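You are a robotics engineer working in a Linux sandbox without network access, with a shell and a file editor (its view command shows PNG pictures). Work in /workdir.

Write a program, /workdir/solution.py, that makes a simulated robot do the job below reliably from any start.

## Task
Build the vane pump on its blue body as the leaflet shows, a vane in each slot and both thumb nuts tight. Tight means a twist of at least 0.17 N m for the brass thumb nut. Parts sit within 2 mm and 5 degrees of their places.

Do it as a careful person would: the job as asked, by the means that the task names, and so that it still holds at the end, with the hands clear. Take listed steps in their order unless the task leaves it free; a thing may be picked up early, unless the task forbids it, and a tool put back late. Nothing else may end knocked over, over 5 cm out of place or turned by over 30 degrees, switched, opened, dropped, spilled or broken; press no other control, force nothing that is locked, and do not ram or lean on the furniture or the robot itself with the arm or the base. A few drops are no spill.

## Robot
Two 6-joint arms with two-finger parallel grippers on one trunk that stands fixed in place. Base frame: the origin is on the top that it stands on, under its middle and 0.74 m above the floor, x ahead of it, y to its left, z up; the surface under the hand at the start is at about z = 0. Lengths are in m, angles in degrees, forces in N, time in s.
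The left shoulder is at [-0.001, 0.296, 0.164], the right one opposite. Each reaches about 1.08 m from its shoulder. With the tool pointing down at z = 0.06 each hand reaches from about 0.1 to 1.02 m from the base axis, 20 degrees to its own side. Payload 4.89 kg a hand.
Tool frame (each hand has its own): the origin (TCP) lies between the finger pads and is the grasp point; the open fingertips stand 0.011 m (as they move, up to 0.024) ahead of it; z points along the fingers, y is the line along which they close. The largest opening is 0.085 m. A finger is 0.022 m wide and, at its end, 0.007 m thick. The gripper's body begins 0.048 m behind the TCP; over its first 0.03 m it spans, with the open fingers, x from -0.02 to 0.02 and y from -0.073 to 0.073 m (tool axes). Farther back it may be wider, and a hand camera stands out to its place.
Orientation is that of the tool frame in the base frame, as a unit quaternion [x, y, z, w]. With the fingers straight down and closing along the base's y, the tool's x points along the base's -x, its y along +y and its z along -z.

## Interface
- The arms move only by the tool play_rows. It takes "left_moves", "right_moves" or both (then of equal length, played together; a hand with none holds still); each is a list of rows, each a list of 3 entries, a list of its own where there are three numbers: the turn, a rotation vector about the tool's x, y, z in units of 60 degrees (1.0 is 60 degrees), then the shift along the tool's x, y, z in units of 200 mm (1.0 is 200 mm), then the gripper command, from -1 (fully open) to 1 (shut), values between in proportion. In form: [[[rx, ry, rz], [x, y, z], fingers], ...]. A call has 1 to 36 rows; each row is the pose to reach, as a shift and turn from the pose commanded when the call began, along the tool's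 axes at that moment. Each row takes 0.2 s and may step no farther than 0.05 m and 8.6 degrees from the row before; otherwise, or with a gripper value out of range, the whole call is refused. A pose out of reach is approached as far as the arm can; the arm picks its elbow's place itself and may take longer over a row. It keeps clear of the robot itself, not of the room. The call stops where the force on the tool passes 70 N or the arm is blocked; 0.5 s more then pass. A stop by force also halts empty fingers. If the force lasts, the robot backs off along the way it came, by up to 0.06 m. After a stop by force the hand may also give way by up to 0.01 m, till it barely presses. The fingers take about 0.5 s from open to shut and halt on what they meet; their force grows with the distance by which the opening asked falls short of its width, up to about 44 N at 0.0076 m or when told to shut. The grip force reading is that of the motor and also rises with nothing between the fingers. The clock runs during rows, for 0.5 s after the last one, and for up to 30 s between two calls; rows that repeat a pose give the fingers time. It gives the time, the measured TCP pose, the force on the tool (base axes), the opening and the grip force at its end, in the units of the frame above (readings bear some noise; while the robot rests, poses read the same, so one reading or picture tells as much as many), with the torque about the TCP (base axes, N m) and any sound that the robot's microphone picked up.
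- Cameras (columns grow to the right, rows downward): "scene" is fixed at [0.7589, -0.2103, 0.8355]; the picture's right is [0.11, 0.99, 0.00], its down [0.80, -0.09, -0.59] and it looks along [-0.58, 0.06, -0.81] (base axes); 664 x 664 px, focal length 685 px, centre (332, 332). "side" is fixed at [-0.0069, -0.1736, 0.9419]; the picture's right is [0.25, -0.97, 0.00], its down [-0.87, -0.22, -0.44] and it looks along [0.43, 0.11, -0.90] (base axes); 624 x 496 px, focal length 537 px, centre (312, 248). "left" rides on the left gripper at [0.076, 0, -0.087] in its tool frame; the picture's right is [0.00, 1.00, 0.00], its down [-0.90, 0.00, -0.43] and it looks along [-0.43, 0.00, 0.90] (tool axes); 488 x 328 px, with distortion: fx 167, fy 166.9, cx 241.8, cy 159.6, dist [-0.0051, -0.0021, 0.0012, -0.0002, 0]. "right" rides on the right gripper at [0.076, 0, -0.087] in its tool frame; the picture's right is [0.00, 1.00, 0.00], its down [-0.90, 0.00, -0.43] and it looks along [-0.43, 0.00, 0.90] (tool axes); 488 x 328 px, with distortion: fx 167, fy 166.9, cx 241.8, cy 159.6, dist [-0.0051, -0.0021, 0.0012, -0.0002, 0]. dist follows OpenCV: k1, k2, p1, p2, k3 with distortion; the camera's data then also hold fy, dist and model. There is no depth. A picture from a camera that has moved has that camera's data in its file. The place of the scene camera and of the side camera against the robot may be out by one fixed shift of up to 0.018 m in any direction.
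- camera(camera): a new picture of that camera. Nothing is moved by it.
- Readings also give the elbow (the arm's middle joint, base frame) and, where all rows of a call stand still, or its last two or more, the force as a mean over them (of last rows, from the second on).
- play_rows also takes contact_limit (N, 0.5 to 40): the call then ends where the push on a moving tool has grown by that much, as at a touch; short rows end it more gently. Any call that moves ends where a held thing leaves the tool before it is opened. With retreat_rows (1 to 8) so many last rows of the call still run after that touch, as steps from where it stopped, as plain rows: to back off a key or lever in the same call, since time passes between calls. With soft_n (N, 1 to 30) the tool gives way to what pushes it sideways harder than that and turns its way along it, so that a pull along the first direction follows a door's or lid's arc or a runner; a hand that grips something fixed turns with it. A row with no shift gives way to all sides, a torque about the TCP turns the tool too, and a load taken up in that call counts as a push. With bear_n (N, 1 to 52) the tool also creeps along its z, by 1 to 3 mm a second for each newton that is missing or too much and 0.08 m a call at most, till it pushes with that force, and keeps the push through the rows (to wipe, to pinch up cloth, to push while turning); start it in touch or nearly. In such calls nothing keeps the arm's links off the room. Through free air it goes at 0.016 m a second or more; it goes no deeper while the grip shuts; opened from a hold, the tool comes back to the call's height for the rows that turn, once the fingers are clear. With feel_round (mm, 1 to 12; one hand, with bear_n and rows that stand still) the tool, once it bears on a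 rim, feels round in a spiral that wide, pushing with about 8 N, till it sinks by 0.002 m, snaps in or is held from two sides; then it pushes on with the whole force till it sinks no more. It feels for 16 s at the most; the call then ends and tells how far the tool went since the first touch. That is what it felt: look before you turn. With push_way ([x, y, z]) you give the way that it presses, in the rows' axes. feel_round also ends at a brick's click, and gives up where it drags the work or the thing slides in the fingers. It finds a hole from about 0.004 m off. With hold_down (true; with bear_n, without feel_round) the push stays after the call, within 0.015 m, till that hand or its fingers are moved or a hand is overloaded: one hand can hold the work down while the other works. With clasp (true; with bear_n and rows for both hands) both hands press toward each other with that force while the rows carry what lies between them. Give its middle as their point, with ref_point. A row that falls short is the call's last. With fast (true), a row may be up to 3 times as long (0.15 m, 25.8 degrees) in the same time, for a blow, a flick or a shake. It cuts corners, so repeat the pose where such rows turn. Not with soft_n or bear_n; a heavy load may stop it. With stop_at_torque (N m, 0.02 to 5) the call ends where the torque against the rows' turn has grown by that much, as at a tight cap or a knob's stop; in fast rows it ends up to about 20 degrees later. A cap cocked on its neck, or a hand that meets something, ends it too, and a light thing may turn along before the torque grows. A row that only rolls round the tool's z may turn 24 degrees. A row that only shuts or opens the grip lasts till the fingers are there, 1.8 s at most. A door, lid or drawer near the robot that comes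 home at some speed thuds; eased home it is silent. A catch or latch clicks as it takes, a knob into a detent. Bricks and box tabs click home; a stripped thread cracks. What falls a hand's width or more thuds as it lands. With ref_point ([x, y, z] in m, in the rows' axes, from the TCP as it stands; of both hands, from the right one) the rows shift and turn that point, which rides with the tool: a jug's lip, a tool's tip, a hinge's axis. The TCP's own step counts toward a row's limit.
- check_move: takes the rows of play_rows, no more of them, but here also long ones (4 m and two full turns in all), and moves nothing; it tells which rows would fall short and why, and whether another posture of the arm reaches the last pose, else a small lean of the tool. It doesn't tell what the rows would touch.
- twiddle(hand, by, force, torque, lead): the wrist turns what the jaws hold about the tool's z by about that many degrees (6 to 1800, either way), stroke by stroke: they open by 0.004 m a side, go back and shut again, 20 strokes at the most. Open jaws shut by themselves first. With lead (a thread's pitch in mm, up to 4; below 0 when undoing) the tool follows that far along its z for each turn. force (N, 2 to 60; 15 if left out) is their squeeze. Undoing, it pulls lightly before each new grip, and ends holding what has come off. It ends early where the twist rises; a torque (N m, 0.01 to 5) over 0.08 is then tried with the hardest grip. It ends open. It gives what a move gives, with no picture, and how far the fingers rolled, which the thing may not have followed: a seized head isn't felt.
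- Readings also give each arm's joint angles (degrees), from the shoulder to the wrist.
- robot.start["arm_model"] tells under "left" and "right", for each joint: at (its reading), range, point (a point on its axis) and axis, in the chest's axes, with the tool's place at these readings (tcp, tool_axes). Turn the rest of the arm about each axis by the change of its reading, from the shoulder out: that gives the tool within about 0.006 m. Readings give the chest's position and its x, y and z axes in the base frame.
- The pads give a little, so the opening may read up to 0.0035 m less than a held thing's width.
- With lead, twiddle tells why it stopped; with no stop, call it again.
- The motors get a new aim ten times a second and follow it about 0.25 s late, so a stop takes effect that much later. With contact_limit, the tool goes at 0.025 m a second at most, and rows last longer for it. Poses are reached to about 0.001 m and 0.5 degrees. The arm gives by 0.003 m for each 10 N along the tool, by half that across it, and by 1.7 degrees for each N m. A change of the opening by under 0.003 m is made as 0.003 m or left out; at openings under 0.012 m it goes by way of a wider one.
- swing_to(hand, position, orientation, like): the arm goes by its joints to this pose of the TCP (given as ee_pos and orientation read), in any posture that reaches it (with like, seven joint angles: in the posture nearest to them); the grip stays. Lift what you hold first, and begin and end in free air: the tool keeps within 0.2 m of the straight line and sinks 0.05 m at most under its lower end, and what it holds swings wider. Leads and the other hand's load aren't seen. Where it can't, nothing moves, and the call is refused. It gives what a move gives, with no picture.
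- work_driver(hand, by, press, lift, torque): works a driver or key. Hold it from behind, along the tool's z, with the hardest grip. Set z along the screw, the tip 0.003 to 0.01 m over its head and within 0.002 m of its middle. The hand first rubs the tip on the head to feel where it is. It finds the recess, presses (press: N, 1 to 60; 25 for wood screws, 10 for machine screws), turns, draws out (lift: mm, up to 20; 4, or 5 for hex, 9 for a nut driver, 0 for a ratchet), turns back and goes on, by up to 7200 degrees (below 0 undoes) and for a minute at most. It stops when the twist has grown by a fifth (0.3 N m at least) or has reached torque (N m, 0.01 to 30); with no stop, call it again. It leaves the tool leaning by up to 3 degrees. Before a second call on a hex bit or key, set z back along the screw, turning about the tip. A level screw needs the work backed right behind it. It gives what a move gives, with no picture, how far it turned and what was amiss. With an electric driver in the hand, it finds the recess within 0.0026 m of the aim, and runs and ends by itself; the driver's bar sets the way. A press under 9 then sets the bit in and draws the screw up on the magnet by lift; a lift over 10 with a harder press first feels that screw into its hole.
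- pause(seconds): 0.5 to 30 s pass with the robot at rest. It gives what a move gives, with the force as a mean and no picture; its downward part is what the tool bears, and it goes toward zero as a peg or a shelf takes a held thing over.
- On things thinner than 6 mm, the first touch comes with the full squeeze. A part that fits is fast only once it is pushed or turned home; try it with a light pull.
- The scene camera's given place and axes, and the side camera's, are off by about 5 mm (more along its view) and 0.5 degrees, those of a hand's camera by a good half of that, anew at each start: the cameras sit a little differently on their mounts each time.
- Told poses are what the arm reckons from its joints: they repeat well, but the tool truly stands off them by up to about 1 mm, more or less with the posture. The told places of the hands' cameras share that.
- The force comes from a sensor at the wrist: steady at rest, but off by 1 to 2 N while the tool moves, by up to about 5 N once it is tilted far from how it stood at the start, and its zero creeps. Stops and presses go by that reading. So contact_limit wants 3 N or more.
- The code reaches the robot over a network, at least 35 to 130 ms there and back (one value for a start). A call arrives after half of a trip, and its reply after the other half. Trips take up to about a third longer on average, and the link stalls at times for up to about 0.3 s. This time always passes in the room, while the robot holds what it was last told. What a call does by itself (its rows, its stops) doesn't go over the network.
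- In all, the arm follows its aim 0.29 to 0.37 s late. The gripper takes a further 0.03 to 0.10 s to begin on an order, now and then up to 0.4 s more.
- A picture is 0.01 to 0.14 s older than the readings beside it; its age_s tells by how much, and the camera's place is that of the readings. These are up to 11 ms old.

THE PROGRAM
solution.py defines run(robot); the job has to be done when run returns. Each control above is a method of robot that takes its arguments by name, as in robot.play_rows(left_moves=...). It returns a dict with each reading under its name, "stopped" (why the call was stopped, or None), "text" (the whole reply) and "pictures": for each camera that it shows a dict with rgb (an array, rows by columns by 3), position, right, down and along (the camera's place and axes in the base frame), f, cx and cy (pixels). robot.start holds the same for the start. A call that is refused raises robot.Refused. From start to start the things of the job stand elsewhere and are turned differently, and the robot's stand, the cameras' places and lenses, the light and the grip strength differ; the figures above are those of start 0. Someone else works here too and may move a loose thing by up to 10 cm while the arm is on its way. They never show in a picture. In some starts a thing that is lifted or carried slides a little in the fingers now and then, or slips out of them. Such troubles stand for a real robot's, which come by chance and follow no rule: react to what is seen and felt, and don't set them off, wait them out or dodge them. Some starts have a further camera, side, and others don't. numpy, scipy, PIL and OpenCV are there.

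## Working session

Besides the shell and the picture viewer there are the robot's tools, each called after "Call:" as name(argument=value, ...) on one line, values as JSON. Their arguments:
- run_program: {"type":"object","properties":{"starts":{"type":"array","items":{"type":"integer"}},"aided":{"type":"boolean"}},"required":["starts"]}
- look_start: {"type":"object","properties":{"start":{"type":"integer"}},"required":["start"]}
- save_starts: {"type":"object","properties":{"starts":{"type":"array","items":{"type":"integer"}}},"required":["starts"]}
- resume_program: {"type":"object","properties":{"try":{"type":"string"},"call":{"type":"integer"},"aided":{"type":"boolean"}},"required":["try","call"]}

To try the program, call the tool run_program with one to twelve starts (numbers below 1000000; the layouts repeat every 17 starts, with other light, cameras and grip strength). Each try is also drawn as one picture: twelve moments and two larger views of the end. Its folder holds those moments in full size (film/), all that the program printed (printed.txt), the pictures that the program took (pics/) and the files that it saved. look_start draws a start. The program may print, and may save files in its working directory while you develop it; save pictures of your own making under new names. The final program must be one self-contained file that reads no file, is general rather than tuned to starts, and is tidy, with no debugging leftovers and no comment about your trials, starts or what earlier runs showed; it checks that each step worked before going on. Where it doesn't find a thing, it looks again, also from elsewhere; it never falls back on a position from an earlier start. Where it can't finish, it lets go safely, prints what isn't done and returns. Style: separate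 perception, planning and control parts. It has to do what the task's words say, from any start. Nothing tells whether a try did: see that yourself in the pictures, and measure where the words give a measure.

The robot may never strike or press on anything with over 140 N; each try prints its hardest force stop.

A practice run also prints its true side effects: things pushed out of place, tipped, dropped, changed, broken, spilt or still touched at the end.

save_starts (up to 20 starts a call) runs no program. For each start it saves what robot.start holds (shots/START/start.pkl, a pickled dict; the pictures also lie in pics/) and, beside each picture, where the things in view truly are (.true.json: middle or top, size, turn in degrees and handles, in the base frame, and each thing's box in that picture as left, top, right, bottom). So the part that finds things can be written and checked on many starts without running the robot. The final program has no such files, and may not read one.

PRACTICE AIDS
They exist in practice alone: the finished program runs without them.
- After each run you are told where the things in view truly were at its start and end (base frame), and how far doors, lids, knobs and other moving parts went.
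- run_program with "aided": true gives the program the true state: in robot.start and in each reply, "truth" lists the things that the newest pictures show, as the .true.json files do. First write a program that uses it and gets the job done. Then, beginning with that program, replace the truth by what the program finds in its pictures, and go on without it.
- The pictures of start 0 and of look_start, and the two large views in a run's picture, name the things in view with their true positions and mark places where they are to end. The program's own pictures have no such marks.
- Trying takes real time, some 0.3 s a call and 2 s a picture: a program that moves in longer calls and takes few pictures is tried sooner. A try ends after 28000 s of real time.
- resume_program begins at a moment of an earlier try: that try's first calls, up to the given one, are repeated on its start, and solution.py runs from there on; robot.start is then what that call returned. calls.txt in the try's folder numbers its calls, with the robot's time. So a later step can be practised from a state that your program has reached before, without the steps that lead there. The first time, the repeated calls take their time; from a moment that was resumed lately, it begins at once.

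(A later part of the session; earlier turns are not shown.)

```bash
cd /workdir/dev && ls -la && wc -l p*.py && cat build.py && cat p1_shapes.py
```

```text
total 360
drwxr-xr-x 2 agent agent  4096 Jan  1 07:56 .
drwxr-xr-x 7 agent agent  4096 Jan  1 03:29 ..
-rw-r--r-- 1 agent agent  3768 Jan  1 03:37 ba.py
-rw-r--r-- 1 agent agent  1357 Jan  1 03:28 base.py
-rw-r--r-- 1 agent agent   638 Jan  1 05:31 build.py
-rw-r--r-- 1 agent agent  1565 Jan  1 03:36 cam.py
-rw-r--r-- 1 agent agent   392 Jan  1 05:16 data.py
-rw-r--r-- 1 agent agent  2707 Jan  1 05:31 devlog.py
-rw-r--r-- 1 agent agent   526 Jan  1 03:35 dm.py
-rw-r--r-- 1 agent agent  1201 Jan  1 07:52 dz.py
-rw-r--r-- 1 agent agent  1577 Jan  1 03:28 e1.py
-rw-r--r-- 1 agent agent  2274 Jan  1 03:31 e2.py
-rw-r--r-- 1 agent agent  2671 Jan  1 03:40 e3.py
-rw-r--r-- 1 agent agent  1014 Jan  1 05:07 e4.py
-rw-r--r-- 1 agent agent   938 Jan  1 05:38 e5.py
-rw-r--r-- 1 agent agent  1150 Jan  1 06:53 e6.py
-rw-r--r-- 1 agent agent  2480 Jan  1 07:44 e7.py
-rw-r--r-- 1 agent agent   740 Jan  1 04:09 lay.py
-rw-r--r-- 1 agent agent  8841 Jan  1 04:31 layouts.py
-rw-r--r-- 1 agent agent 62445 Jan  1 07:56 lib.py
-rw-r--r-- 1 agent agent  1139 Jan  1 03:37 m1.py
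-rw-r--r-- 1 agent agent  2459 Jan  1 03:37 m2.py
-rw-r--r-- 1 agent agent   666 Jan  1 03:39 m3.py
-rw-r--r-- 1 agent agent  1034 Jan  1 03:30 mont.py
-rw-r--r-- 1 agent agent 11506 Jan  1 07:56 old_p1.py
-rw-r--r-- 1 agent agent 13434 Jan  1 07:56 old_p2.py
-rw-r--r-- 1 agent agent 11310 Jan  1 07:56 old_p3.py
-rw-r--r-- 1 agent agent  8548 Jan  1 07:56 old_p4.py
-rw-r--r-- 1 agent agent 17911 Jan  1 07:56 old_p5.py
-rw-r--r-- 1 agent agent 11795 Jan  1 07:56 p1_shapes.py
-rw-r--r-- 1 agent agent 15709 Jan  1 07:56 p2_vision.py
-rw-r--r-- 1 agent agent 11310 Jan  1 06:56 p3_control.py
-rw-r--r-- 1 agent agent  8548 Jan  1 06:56 p4_planning.py
-rw-r--r-- 1 agent agent 17913 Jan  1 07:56 p5_job.py
-rw-r--r-- 1 agent agent  3635 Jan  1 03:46 proto.py
-rw-r--r-- 1 agent agent   440 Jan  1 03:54 proto2.py
-rw-r--r-- 1 agent agent   478 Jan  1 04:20 proto3.py
-rw-r--r-- 1 agent agent  1562 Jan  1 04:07 proto4.py
-rw-r--r-- 1 agent agent  3504 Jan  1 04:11 protolib.py
-rw-r--r-- 1 agent agent   740 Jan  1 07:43 slides.py
-rw-r--r-- 1 agent agent  1584 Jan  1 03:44 t1.py
-rw-r--r-- 1 agent agent  1844 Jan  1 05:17 t2.py
-rw-r--r-- 1 agent agent  1100 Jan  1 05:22 t3.py
-rw-r--r-- 1 agent agent  2974 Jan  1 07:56 t4.py
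-rw-r--r-- 1 agent agent  1090 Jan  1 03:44 tools.py
-rwxr-xr-x 1 agent agent   297 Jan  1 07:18 v.sh
-rw-r--r-- 1 agent agent   395 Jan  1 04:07 v1.py
  266 p1_shapes.py
  303 p2_vision.py
  242 p3_control.py
  185 p4_planning.py
  390 p5_job.py
   82 proto.py
   10 proto2.py
   11 proto3.py
   32 proto4.py
   78 protolib.py
 1599 total
import sys, re
mode = sys.argv[1] if len(sys.argv) > 1 else 'dev'
parts = ['p1_shapes.py', 'p2_vision.py', 'p3_control.py', 'p4_planning.py', 'p5_job.py']
text = ''.join(open('/workdir/dev/' + p).read() for p in parts)
clean = ''.join(l for l in text.splitlines(True) if not l.rstrip().endswith('# DEV'))
open('/workdir/dev/lib.py', 'w').write(clean)
if mode == 'final':
    text = clean
else:
    text += open('/workdir/dev/devlog.py').read() + ''.join(open('/workdir/dev/' + p).read() for p in sys.argv[2:])
compile(text, 'solution.py', 'exec')
open('/workdir/solution.py', 'w').write(text)
print(mode, len(text.splitlines()), 'lines')
"""Builds the vane pump: dowels, shaft, cam ring, rotor, vanes, cover and thumb nuts, in the leaflet's order.

Lengths are in mm and angles in degrees; poses are 4 x 4 matrices in the base frame.
The parts are GEOMETRY (shapes), PERCEPTION (pictures to poses), CONTROL (the hands),
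PLANNING (grasps, ways and the choice of hand) and THE JOB (the steps with their checks).
"""
import dataclasses
import functools
import itertools
from dataclasses import dataclass, field

import cv2
import numpy as np
from scipy import fft
from scipy.spatial import ConvexHull
from scipy.spatial.transform import Rotation

# ====================================================================================== GEOMETRY

EDGE_SPACING = 1.8
ORIGIN = np.eye(4)


def pose(x=0.0, y=0.0, z=0.0, yaw=0.0, pitch=0.0, roll=0.0):
    result = np.eye(4)
    result[:3, :3] = Rotation.from_euler("ZYX", [yaw, pitch, roll], degrees=True).as_matrix()
    result[:3, 3] = x, y, z
    return result


def shifted(frame, x=0.0, y=0.0, z=0.0):
    return pose(x, y, z) @ frame


def inverse(frame):
    return np.linalg.inv(frame)


def transform(frame, points):
    return np.asarray(points, float) @ frame[:3, :3].T + frame[:3, 3]


def place_of(frame):
    return frame[:3, 3].copy()


def yaw_of(frame):
    return float(np.degrees(np.arctan2(frame[1, 0], frame[0, 0])))


def turn_of(frame):
    return Rotation.from_matrix(frame[:3, :3]).as_rotvec(degrees=True)


def tilt_of(frame):
    return float(np.degrees(np.arccos(np.clip(frame[2, 2], -1, 1))))


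def wrapped(angle, period=360.0):
    return (angle + period / 2) % period - period / 2


def polar(radius, angle):
    return radius * np.array([np.cos(np.radians(angle)), np.sin(np.radians(angle))])


def length(vector):
    return float(np.linalg.norm(vector))


def left_of(vectors):
    return np.stack([-vectors[..., 1], vectors[..., 0]], -1)


class Disc:
    def __init__(self, radius, centre=(0.0, 0.0)):
        self.radius, self.centre = radius, np.array(centre, float)

    def distance(self, xy):
        return np.hypot(xy[..., 0] - self.centre[0], xy[..., 1] - self.centre[1]) - self.radius

    def rim(self, start=0.0, end=360.0):
        count = max(4, int(np.radians(end - start) * self.radius / min(EDGE_SPACING, self.radius / 2.5)))
        normals = polar(1.0, start + (np.arange(count) + 0.5) / count * (end - start)).T
        return self.centre + self.radius * normals, left_of(normals)

    def uprights(self, eye):
        away = eye[:2] - self.centre
        if length(away) <= self.radius:
            return np.zeros((0, 2))
        bearing = np.degrees(np.arctan2(away[1], away[0]))
        half = np.degrees(np.arccos(self.radius / length(away)))
        return self.centre + polar(self.radius, bearing + np.array([-half, half])).T


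class Polygon:
    """A convex outline with its corners in counter-clockwise order."""

    def __init__(self, corners):
        self.corners = np.array(corners, float)
        self.sides = np.roll(self.corners, -1, 0) - self.corners
        self.normals = -left_of(self.sides) / np.linalg.norm(self.sides, axis=1, keepdims=True)

    def distance(self, xy):
        return (xy @ self.normals.T - (self.corners * self.normals).sum(1)).max(-1)

    def rim(self):
        points, tangents = [], []
        for corner, side in zip(self.corners, self.sides):
            span = length(side)
            count = max(3, int(span / (EDGE_SPACING if span < 60 else 2 * EDGE_SPACING)))
            points.append(corner + np.linspace(1.2 / span, 1 - 1.2 / span, count)[:, None] * side)
            tangents.append(np.tile(side / span, (count, 1)))
        return np.vstack(points), np.vstack(tangents)

    def uprights(self, eye):
        return self.corners


def rectangle(size_x, size_y, centre=(0.0, 0.0), angle=0.0):
    corners = np.array([[1, 1], [-1, 1], [-1, -1], [1, -1]]) * [size_x / 2, size_y / 2]
    return Polygon(corners @ pose(yaw=angle)[:2, :2].T + centre)


def hexagon(across_flats, centre=(0.0, 0.0)):
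    return Polygon(polar(across_flats / np.sqrt(3), 30 + 60 * np.arange(6)).T + centre)


class Prism:
    """Outlines less holes, drawn up between two heights. Marks are further lines on its top."""

    def __init__(self, low, high, outlines, holes=(), marks=(), rims=(0.5, 1.0), sides=0.7):
        self.low, self.high, self.outlines, self.holes = low, high, list(outlines), list(holes)
        self.side_weight = sides
        points, tangents = (np.vstack(part) for part in zip(*(s.rim() for s in self.outlines + self.holes)))
        on_rim = abs(self.distance(points)) < 0.01
        points, tangents = points[on_rim], tangents[on_rim]
        self.centre = (points.min(0) + points.max(0)) / 2
        self.radius = np.linalg.norm(points - self.centre, axis=1).max() + 1.5
        lines = [(points, tangents, low, rims[0]), (points, tangents, high, rims[1])]
        lines += [(*mark, high, 1.0) for mark in marks]
        self.rims = np.vstack([np.c_[p, np.full(len(p), z), t, np.zeros(len(p)), np.full(len(p), weight)]
                               for p, t, z, weight in lines])

    def distance(self, xy):
        return np.max([np.min([s.distance(xy) for s in self.outlines], 0)] + [-h.distance(xy) for h in self.holes], 0)

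    def edges(self, eye):
        """Rows of point, tangent and weight for the rims and for the upright edges seen from the eye."""
        feet = np.vstack([s.uprights(eye) for s in self.outlines + self.holes])
        feet = feet[abs(self.distance(feet)) < 0.01]
        heights = np.arange(self.low + 1.5, self.high - 1.0, 1.3 * EDGE_SPACING)
        uprights = [[*foot, z, 0, 0, 1, self.side_weight] for foot in feet for z in heights]
        return np.vstack([self.rims, np.reshape(uprights, (-1, 7))])

    def hides(self, points, eye, margin):
        ray = eye - points
        rise = np.where(abs(ray[:, 2]) < 1e-6, 1e-6, ray[:, 2])
        levels = np.array([[self.low - margin], [self.high + margin]])
        crossings = np.sort((levels - points[:, 2]) / rise, axis=0)
        run = np.maximum(np.linalg.norm(ray[:, :2], axis=1), 1e-6)
        nearest = ((self.centre - points[:, :2]) * ray[:, :2]).sum(1) / run ** 2
        miss = np.linalg.norm(points[:, :2] + nearest[:, None] * ray[:, :2] - self.centre, axis=1)
        half = np.sqrt(np.maximum((self.radius + margin) ** 2 - miss ** 2, 0)) / run
        clear = (max(margin, 0) * 2) / np.linalg.norm(ray, axis=1)
        first = np.max([crossings[0], nearest - half, clear], 0)
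        last = np.min([crossings[1], nearest + half, np.ones(len(points))], 0)
        hidden = last > first
        steps = first[hidden, None] + np.linspace(0, 1, 12) ** 1.5 * (last - first)[hidden, None]
        samples = points[hidden, None, :2] + steps[..., None] * ray[hidden, None, :2]
        hidden[hidden] = self.distance(samples).min(1) < margin
        return hidden


class Solid:
    def __init__(self, *prisms):
        self.prisms = prisms
        self.height = max(prism.high for prism in prisms)
        self.points = np.vstack([prism.rims[:, :3] for prism in prisms])
        self.middle = np.array([0, 0, self.height / 2])
        self.radius = float(np.linalg.norm(self.points[:, :2], axis=1).max())

    def hides(self, points, eye, margin):
        return np.any([prism.hides(points, eye, margin) for prism in self.prisms], 0)

    def distance(self, points):
        return np.min([np.max([p.distance(points[:, :2]), points[:, 2] - p.high, p.low - points[:, 2]], 0)
                       for p in self.prisms], 0)

    def edges(self, eye):
        rows = np.vstack([prism.edges(eye) for prism in self.prisms])
        rows = rows[rows[:, 6] > 0]
        return rows[~self.hides(rows[:, :3], eye, -0.15)]

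    def resting(self, turn):
        """Its pose on the bench when turned this way, with its middle over the origin."""
        return shifted(turn, *-transform(turn, self.middle)[:2], -transform(turn, self.points)[:, 2].min())


# The parts, each in a frame with its origin in the middle of its foot.
EAR_CIRCLE = 45.6
STUDS = [polar(EAR_CIRCLE, angle) for angle in (20, 200)]
DOWEL_HOLES = [polar(EAR_CIRCLE, angle) for angle in (110, 305)]
PLATE_TOP, BODY_TOP, RING_TOP, COVER_TOP, STUD_TOP = 7.5, 40.0, 66.0, 75.0, 85.8
DOWEL_FOOT, SHAFT_FOOT, VANE_CIRCLE, CHAMFER = 26.0, 8.0, 20.2, 0.6
FLANGE = [Disc(39.9)] + [Disc(9.25, ear) for ear in STUDS + DOWEL_HOLES]
EAR_HOLES = [Disc(4.35, ear) for ear in STUDS + DOWEL_HOLES]
PORTS = [Disc(radius).rim(angle - 34, angle + 34) for radius in (20.5, 25.4) for angle in (0, 180)]
BOLTS = [Disc(5.0, (x, y)) for x in (-52.6, 52.6) for y in (-52.6, 52.6)]

BODY = Solid(
    Prism(0, PLATE_TOP, [rectangle(121.2, 121.2)], rims=(0, 0.6), sides=0),
    Prism(PLATE_TOP, PLATE_TOP + 4, BOLTS, rims=(0, 0.2), sides=0),
    Prism(PLATE_TOP, BODY_TOP - CHAMFER, FLANGE, [Disc(7.05)] + [Disc(4.0, hole) for hole in DOWEL_HOLES], PORTS,
          rims=(0, 1), sides=0),
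    *[Prism(BODY_TOP, STUD_TOP - CHAMFER / 2, [Disc(3.3, stud)], rims=(0, 0.3), sides=0.4) for stud in STUDS])
RING = Solid(Prism(0, 26.0, FLANGE, [Disc(31.4, (0, 3.3))] + EAR_HOLES))
COVER = Solid(Prism(0, 8.5, FLANGE, EAR_HOLES, rims=(0.3, 1)),
              Prism(8.5, 24.8, [Disc(13.4)], [Disc(6.45)], rims=(0, 1), sides=0.3))
SLOTS = [rectangle(20, 5.9, polar(22, angle), angle) for angle in range(0, 360, 60)]
ROTOR = Solid(Prism(0, 26.0, [Disc(26.7)], [hexagon(15.5)] + SLOTS, rims=(0.3, 1), sides=0.4))
NUT = Solid(Prism(0, 8, [Disc(7.8)], [Disc(4.5)], rims=(0.6, 0), sides=0.6),
            Prism(8, 20.9, [Disc(10.6)], [Disc(4.5)], rims=(0.4, 1)))
DOWEL = Solid(Prism(0, 48, [Disc(3.8)], rims=(0.5, 1), sides=1))
SHAFT = Solid(Prism(0, 30, [Disc(6.6)], rims=(0.5, 0), sides=1),
              Prism(30, 58.5, [hexagon(15.0)], rims=(0.3, 0.7), sides=0.7),
              Prism(58.5, 96, [Disc(6.1)], rims=(0, 1), sides=1))
VANE = Solid(Prism(0, 26, [rectangle(14.8, 4.9)], rims=(1, 1), sides=1))

# The wooden holder, with the places of what stands in it.
HOLDER_FLOOR, HOLDER_TOP = 5.0, 14.0
HOLDER_DOWELS = [pose(x, 40, HOLDER_FLOOR) for x in (-48, 48)]
HOLDER_SHAFT = pose(0, 40, HOLDER_FLOOR)
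HOLDER_VANES = [pose(x, y, HOLDER_FLOOR) for y in (-8, -46) for x in (-48, 0, 48)]
HOLDER = Solid(Prism(0, HOLDER_TOP, [rectangle(140, 130)],
                     [rectangle(16, 6, place_of(p)[:2]) for p in HOLDER_VANES]
                     + [Disc(4.5, place_of(p)[:2]) for p in HOLDER_DOWELS] + [Disc(7.3, place_of(HOLDER_SHAFT)[:2])],
                     rims=(0.3, 0.6), sides=0.3))


def fingertips(opening):
    """How far the fingertips stand ahead of the TCP at this opening."""
    return np.sqrt(57.5 ** 2 - (opening / 2 - 5.7) ** 2) - 33.0


def box_corners(x, y, z):
    return np.array(list(itertools.product(x, y, z)), float)


def gripper_hulls(opening):
    """Convex pieces of the gripper in the tool frame, each as its corner points."""
    half, tip = opening / 2, fingertips(opening)
    finger = [
        box_corners((-11, 11), (half, half + 7.5), (tip - 38, tip)),
        np.vstack([box_corners((-8, 8), (half + 5, half + 12), (tip - 8,)),
                   box_corners((-13.5, 13.5), (half + 2, half + 16), (tip - 36, tip - 50))]),
        np.vstack([box_corners((-19.5, 19.5), (half + 1.5, half + 13), (tip - 38, tip - 50)),
                   box_corners((-19.5, 19.5), (7, 20), (-82,))]),
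        np.vstack([box_corners((-13.5, 13.5), (half + 10, half + 31), (tip - 46, tip - 56)),
                   box_corners((-13.5, 13.5), (half / 6 + 50, half / 6 + 66), (-78,))]),
    ]
    palm = np.vstack([box_corners((-20, 20), (-18, 18), (-48.5,)), box_corners((-33, 33), (-35, 35), (-85, -110))])
    return finger + [piece * [1, -1, 1] for piece in finger] + [palm]


CAMERA_HOUSING = box_corners((30, 104), (-24, 24), (-76, -125))
```

```bash
cd /workdir/dev && cat p2_vision.py
```

```text
# ====================================================================================== PERCEPTION

def twisted(frame, step):
    """The frame shifted and turned along its own axes by a step of three shifts (mm) and three turns (rad)."""
    change = np.eye(4)
    change[:3, :3] = Rotation.from_rotvec(step[3:]).as_matrix()
    change[:3, 3] = step[:3]
    return frame @ change


class Mount:
    """Where a hand's camera sits on the tool: as told, and as calibration has corrected it."""

    TOLD = pose(76.35, 0, -86.6) @ pose(pitch=-25.5) @ pose(yaw=90)
    SPREAD = np.r_[[3.0] * 3, np.radians([0.35] * 3)]

    def __init__(self):
        self.error = np.zeros(6)
        self.calibrated = False


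class View:
    """One picture with its camera."""

    def __init__(self, picture, mount=None, opening=None):
        self.told = np.eye(4)
        u, _, vt = np.linalg.svd(np.c_[picture["right"], picture["down"], picture["along"]])
        self.told[:3, :3] = u @ vt
        self.told[:3, 3] = np.array(picture["position"]) * 1000
        self.focal = np.array([picture["f"], picture.get("fy", picture["f"])])
        self.centre = np.array([picture["cx"], picture["cy"]])
        self.distortion = np.array(picture.get("dist", np.zeros(5)), float)
        self.mount, self.opening = mount or Mount(), opening
        self.tool = self.told @ inverse(Mount.TOLD)
        self.rgb = picture["rgb"]
        self.image = cv2.GaussianBlur(self.rgb.astype(np.float32), (0, 0), 0.6)
        slopes = np.linalg.norm(self.image[:, 1:] - self.image[:, :-1], axis=-1)
        self.grain = max(1.5, float(np.median(slopes)))
        self._free = {}

    @property
    def camera(self):
        return twisted(self.told, self.mount.error)

    @property
    def eye(self):
        return place_of(self.camera)

    def pixels(self, local):
        x, y = (local[..., k] / np.maximum(local[..., 2], 1.0) for k in (0, 1))
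        k1, k2, p1, p2, k3 = self.distortion
        r2 = np.minimum(x * x + y * y, 5.0)
        radial = 1 + r2 * (k1 + r2 * (k2 + r2 * k3))
        return self.centre + self.focal * np.stack([x * radial + 2 * p1 * x * y + p2 * (r2 + 2 * x * x),
                                                    y * radial + p1 * (r2 + 2 * y * y) + 2 * p2 * x * y], -1)

    def project(self, points):
        return self.pixels(transform(inverse(self.camera), points))

    @property
    def middle(self):
        """The spot on the bench in the middle of what the camera sees past the fingers."""
        ray = self.camera[:3, :3] @ [0, -0.3, 1]
        return (self.eye - ray * self.eye[2] / min(ray[2], -0.5))[:2]

    def free(self):
        """The mask of the pixels that show the room and not the picture's border or the hand itself."""
        known = self.mount.calibrated
        if known not in self._free:
            covered = np.zeros(self.rgb.shape[:2], np.uint8)
            if self.opening is not None:
                for hull in gripper_hulls(self.opening):
                    corners = self.project(transform(self.tool, hull)).astype(np.float32)
                    cv2.fillConvexPoly(covered, np.round(cv2.convexHull(corners)).astype(np.int32), 1)
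            covered[[0, -1]] = covered[:, [0, -1]] = 1
            self._free[known] = cv2.dilate(covered, np.ones((3, 3), np.uint8), iterations=2 if known else 7) == 0
        return self._free[known]

    def shows(self, uv):
        height, width = self.rgb.shape[:2]
        column, row = (np.clip(np.round(uv[..., k]), 0, size - 1).astype(int) for k, size in enumerate((width, height)))
        return self.free()[row, column]

    def colours(self, uv, interpolation=cv2.INTER_LINEAR):
        uv = np.asarray(uv, np.float32)
        return cv2.remap(self.image, uv[..., 0], uv[..., 1], interpolation, borderMode=cv2.BORDER_REPLICATE)

    def nearest_edges(self, uv, normals, reach):
        """Along each normal, the offset and the strength of the clearest edge within reach (pixels)."""
        offsets = np.arange(-reach - 1, reach + 1.01, 0.25)
        line = uv[:, None] + offsets[:, None] * normals[:, None]
        beside = 0.7 * left_of(normals)[:, None]
        one, other = (self.colours(line + side * beside, cv2.INTER_CUBIC) for side in (1, -1))
        profile, offsets = (one + other) / 2, offsets[2:-2]
        slope = np.linalg.norm(profile[:, 4:] - profile[:, :-4], axis=-1)
        askew = np.linalg.norm(one - other, axis=-1)[:, 2:-2] / 1.4
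        peaks = (slope[:, 1:-1] >= slope[:, :-2]) & (slope[:, 1:-1] >= slope[:, 2:]) & (slope > 1.5 * askew)[:, 1:-1]
        merit = np.sqrt(slope[:, 1:-1]) * peaks * np.exp(-0.5 * (offsets[1:-1] / reach) ** 2)
        rows, best = np.arange(len(uv)), merit.argmax(1) + 1
        before, at, after = (slope[rows, best + k] for k in (-1, 0, 1))
        fine = np.clip(0.5 * (before - after) / np.minimum(before - 2 * at + after, -1e-6), -1, 1)
        return offsets[best] + 0.25 * fine, at * peaks[rows, best - 1]


@dataclass
class Fit:
    """A pose with the share of the model's edges that the pictures bear out, and how many were in sight."""
    pose: np.ndarray
    score: float
    seen: float


def visible_edges(pieces, frame, view, others=()):
    """The edges of a group of (solid, pose in the frame) that a view shows, as rows in that frame."""
    eye = transform(inverse(frame), view.eye)
    blockers = list(pieces) + [(solid, inverse(frame) @ place) for solid, place in others]
    found = []
    for index, (solid, place) in enumerate(pieces):
        rows = solid.edges(transform(inverse(place), eye))
        rows[:, :3], rows[:, 3:6] = transform(place, rows[:, :3]), rows[:, 3:6] @ place[:3, :3].T
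        rows = rows[view.shows(view.project(transform(frame, rows[:, :3])))]
        for other, (blocker, at) in enumerate(blockers):
            if other != index and len(rows):
                back, margin = inverse(at), -0.15 if other < len(pieces) else 1.0
                rows = rows[~blocker.hides(transform(back, rows[:, :3]), transform(back, eye), margin)]
        found.append(rows)
    return np.vstack(found)


def match_edges(rows, frame, view, reach):
    """For each edge point: its distance from the picture's edge, its weight, and that distance's
    change with the frame's own six motions and with those of the camera."""
    relative = inverse(view.camera) @ frame
    local = transform(relative, rows[:, :3])
    uv = view.pixels(local)
    along = view.pixels(local + 0.1 * rows[:, 3:6] @ relative[:3, :3].T) - uv
    stretch = np.maximum(np.linalg.norm(along, axis=1), 1e-9)
    normals = left_of(along) / stretch[:, None]
    offset, strength = view.nearest_edges(uv, normals, reach)
    scaled = normals * view.focal / local[:, 2:]
    gradient = np.c_[scaled, -(scaled * local[:, :2]).sum(1) / local[:, 2]]
    own = gradient @ relative[:3, :3]
    weight = rows[:, 6] * np.minimum(1, stretch * 10 * local[:, 2] / view.focal[0])
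    clarity = np.clip((strength / view.grain - 1.5) / 5, 0, 1)
    return (offset, weight, clarity, np.c_[own, np.cross(rows[:, :3], own)], -np.c_[gradient, np.cross(local, gradient)])


FLAT = (10.0, 10.0, 0, 0, 0, 10.0)
ROUND = (10.0, 10.0, 0, 0, 0, 0)
TUMBLED = (10.0, 10.0, 5.0, 15.0, 15.0, 10.0)
WIDE, NARROW = (4, 3, 2, 1.5, 1.2, 1.2), (2, 1.5, 1.2, 1.2)


def fit_pose(pieces, frame, views, spread=FLAT, others=(), reaches=WIDE, calibrate=False):
    """Moves the frame until the model's edges lie on those of the pictures.

    spread tells how far the frame may be off along and about its own axes; 0 holds that motion fixed.
    With calibrate, the mount of the views' camera is fitted along with it.
    """
    mount = views[0].mount
    sigma = np.r_[spread[:3], np.radians(spread[3:]), Mount.SPREAD * calibrate]
    free = sigma > 0
    moved = np.zeros(6)
    for count, reach in enumerate(reaches + (1.2,)):
        if count % 3 == 0:
            edges = [(visible_edges(pieces, frame, view, others), view) for view in views]
        matches = [match_edges(rows, frame, view, reach) for rows, view in edges if len(rows)]
        if not matches:
            return Fit(frame, 0.0, 0.0)
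        offset, weight, clarity, by_frame, by_camera = (np.concatenate(part) for part in zip(*matches))
        if count == len(reaches):
            break
        jacobian = np.c_[by_frame, by_camera][:, free]
        stiffness, away, step = 1 / sigma[free] ** 2, np.r_[moved, mount.error][free], np.zeros(free.sum())
        for _ in range(4):
            trust = weight * clarity / (1 + ((offset - jacobian @ step) / max(0.35, reach / 3)) ** 2)
            step = np.linalg.solve((jacobian.T * trust) @ jacobian + np.diag(stiffness),
                                   (jacobian.T * trust) @ offset - stiffness * away)
        full = np.zeros(12)
        full[free] = step
        frame, moved, mount.error = twisted(frame, full[:6]), moved + full[:6], mount.error + full[6:]
    agreement = np.minimum(1, 2.5 * clarity) * np.exp(-0.5 * (offset / 0.6) ** 2)
    return Fit(frame, float(weight @ agreement / weight.sum()), float(weight.sum()))


def direction_field(view, xs, ys, height):
    """The picture laid out on a level plane, as edge directions (doubled angles), and the mask of what is seen."""
    grid = np.stack([*np.meshgrid(xs, ys), np.full((len(ys), len(xs)), height)], -1)
    uv = view.project(grid)
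    seen = view.shows(uv)
    flat = view.colours(uv)
    gradient = cv2.Sobel(flat, cv2.CV_32F, 1, 0) / 8 + 1j * cv2.Sobel(flat, cv2.CV_32F, 0, 1) / 8
    density = np.maximum(*(np.linalg.norm(np.gradient(uv, axis=k), axis=-1) for k in (0, 1)))
    floor = (3.0 * view.grain * np.minimum(density, 1.5)) ** 2
    return (gradient ** 2).sum(-1) / ((abs(gradient) ** 2).sum(-1) + floor) * seen, seen


def rims_from_above(pieces):
    """The level edges of a group of solids on the bench, seen from high above."""
    rows = []
    for solid, place in pieces:
        own = solid.edges(transform(inverse(place), [0, 0, 3000.0]))
        rows.append(np.c_[transform(place, own[:, :3]), own[:, 3:6] @ place[:3, :3].T, own[:, 6]])
    rows = np.vstack(rows)
    return rows[(abs(rows[:, 5]) < 0.5) & (rows[:, 2] > 1.0)]


def search_poses(pieces, views, centre, half, yaws, count):
    """The likeliest poses of a group of solids on the bench within a square, by matching edge directions."""
    rows = rims_from_above(pieces)
    radius = np.linalg.norm(rows[:, :2], axis=1).max()
    cell = float(np.clip(1.1 * views[0].eye[2] / views[0].focal[0], 0.9, 2.0))
    size = fft.next_fast_len(int(2 * (half + radius) / cell))
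    xs, ys = (centre[k] + (np.arange(size) - size // 2) * cell for k in (0, 1))
    levels = np.round(rows[:, 2] / 4)
    spectra = {}
    for level in np.unique(levels):
        fields, seen = zip(*(direction_field(view, xs, ys, rows[levels == level, 2].mean()) for view in views))
        directions = np.sum(fields, 0) / np.maximum(np.sum(seen, 0), len(views) / 2)
        blurred = cv2.GaussianBlur(np.dstack([directions.real, directions.imag]).astype(np.float32), (0, 0), 0.7)
        spectra[level] = fft.fft2(blurred[..., 0] + 1j * blurred[..., 1])
    best, best_yaw = np.full((size, size), -1.0), np.zeros((size, size))
    for yaw in yaws:
        turn = np.exp(1j * np.radians(yaw))
        spots = (rows[:, 0] + 1j * rows[:, 1]) * turn / cell
        normals = 1j * (rows[:, 3] + 1j * rows[:, 4]) * turn
        total = 0
        for level, spectrum in spectra.items():
            template, own = np.zeros((size, size), np.complex64), levels == level
            np.add.at(template, (np.round(spots.imag[own]).astype(int), np.round(spots.real[own]).astype(int)),
                      (normals ** 2 * rows[:, 6])[own])
            total = total + spectrum * np.conj(fft.fft2(template))
        score = fft.ifft2(total).real / rows[:, 6].sum()
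        best_yaw[score > best], best = yaw, np.maximum(best, score)
    best[abs(ys - centre[1]) > half] = best[:, abs(xs - centre[0]) > half] = -1
    poses = []
    for _ in range(count):
        row, column = np.unravel_index(best.argmax(), best.shape)
        poses.append((float(best[row, column]), pose(xs[column], ys[row], 0, best_yaw[row, column])))
        best[np.hypot(xs - xs[column], (ys - ys[row])[:, None]) < max(8.0, radius / 3)] = -1
    return poses


def search_yaws(pieces, period):
    reach = max(np.linalg.norm(transform(place, solid.points)[:, :2], axis=1).max() for solid, place in pieces)
    return np.arange(0, period, np.clip(300 / reach, 4, 12)) if period else [0]


def covers(solid, place, spot):
    """Whether a solid takes up this spot on the bench."""
    local = transform(inverse(place), [place_of(spot) + [0, 0, 3]])
    return min(solid.distance(local)[0], length(local[0, :2]) - 5) < 3


def find_poses(pieces, views, period, spread=FLAT, others=(), count=3):
    """Fits of a group of solids that looks the same after a turn by period, the best first and no two alike."""
    yaws = search_yaws(pieces, period)
    outline = rims_from_above(pieces)[:, 6].sum()
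    guesses = [(merit, guess, view) for view in views
               for merit, guess in search_poses(pieces, [view], view.middle, 0.9 * view.eye[2], yaws, count)
               if not any(covers(solid, place, guess) for solid, place in others)]
    fits = []
    for _, guess, view in sorted(guesses, key=lambda found: -found[0])[:6 * count]:
        fit = fit_pose(pieces, guess, [view], spread, others)
        fits.append(Fit(fit.pose, fit.score * min(1.0, fit.seen / (0.8 * outline)), fit.seen))
    fits.sort(key=lambda fit: -fit.score)
    return [fit for n, fit in enumerate(fits)
            if all(length(place_of(fit.pose) - place_of(better.pose)) > 18 for better in fits[:n])]


def fit_part(solid, place, views, spread, others, reaches=WIDE):
    """Fits one part in any attitude; spread holds for level axes through its middle."""
    frame = pose(*transform(place, solid.middle))
    fit = fit_pose([(solid, inverse(frame) @ place)], frame, views, spread, others, reaches)
    return Fit(fit.pose @ inverse(frame) @ place, fit.score, fit.seen)


def gap_below(solid, place, others):
    """How far a part floats above the bench and the other things; below zero, how deep it lies inside them."""
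    points = np.vstack([solid.points, np.linspace([0, 0, 0], 2 * solid.middle, 9)[:9 * (solid.radius < 20)]])
    points = transform(place, points)
    return min([points[:, 2].min()] + [other.distance(transform(inverse(at), points)).min() for other, at in others])


def find_fallen(solid, attitudes, views, areas, others, guesses=()):
    """Fits of a part that may lie anyhow, the best first. Each area is a centre, a half width and a height."""
    found = []
    for (turn, period), (centre, half, level) in itertools.product(attitudes, areas):
        pieces = [(solid, shifted(solid.resting(turn), z=level))]
        options = [(merit, frame @ pieces[0][1])
                   for merit, frame in search_poses(pieces, views, centre, half, search_yaws(pieces, period), 12)]
        found += [place for _, place in options if abs(gap_below(solid, place, others)) < 8][:4]
    fits = sorted((fit_part(solid, place, views, FLAT, others) for place in list(guesses) + found),
                  key=lambda fit: -fit.score * min(1.0, fit.seen / 30))
    for fit in fits[:8]:
        tilted = fit_part(solid, fit.pose, views, TUMBLED, others)
        tilted = fit_part(solid, tilted.pose, views, TUMBLED, others)
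        fits.append(Fit(tilted.pose, tilted.score - 0.05, tilted.seen))
    fits = [Fit(fit.pose, fit.score * min(1.0, fit.seen / 30), fit.seen) for fit in fits
            if abs(gap_below(solid, fit.pose, others)) < 2.5]
    return sorted(fits, key=lambda fit: -fit.score)
```

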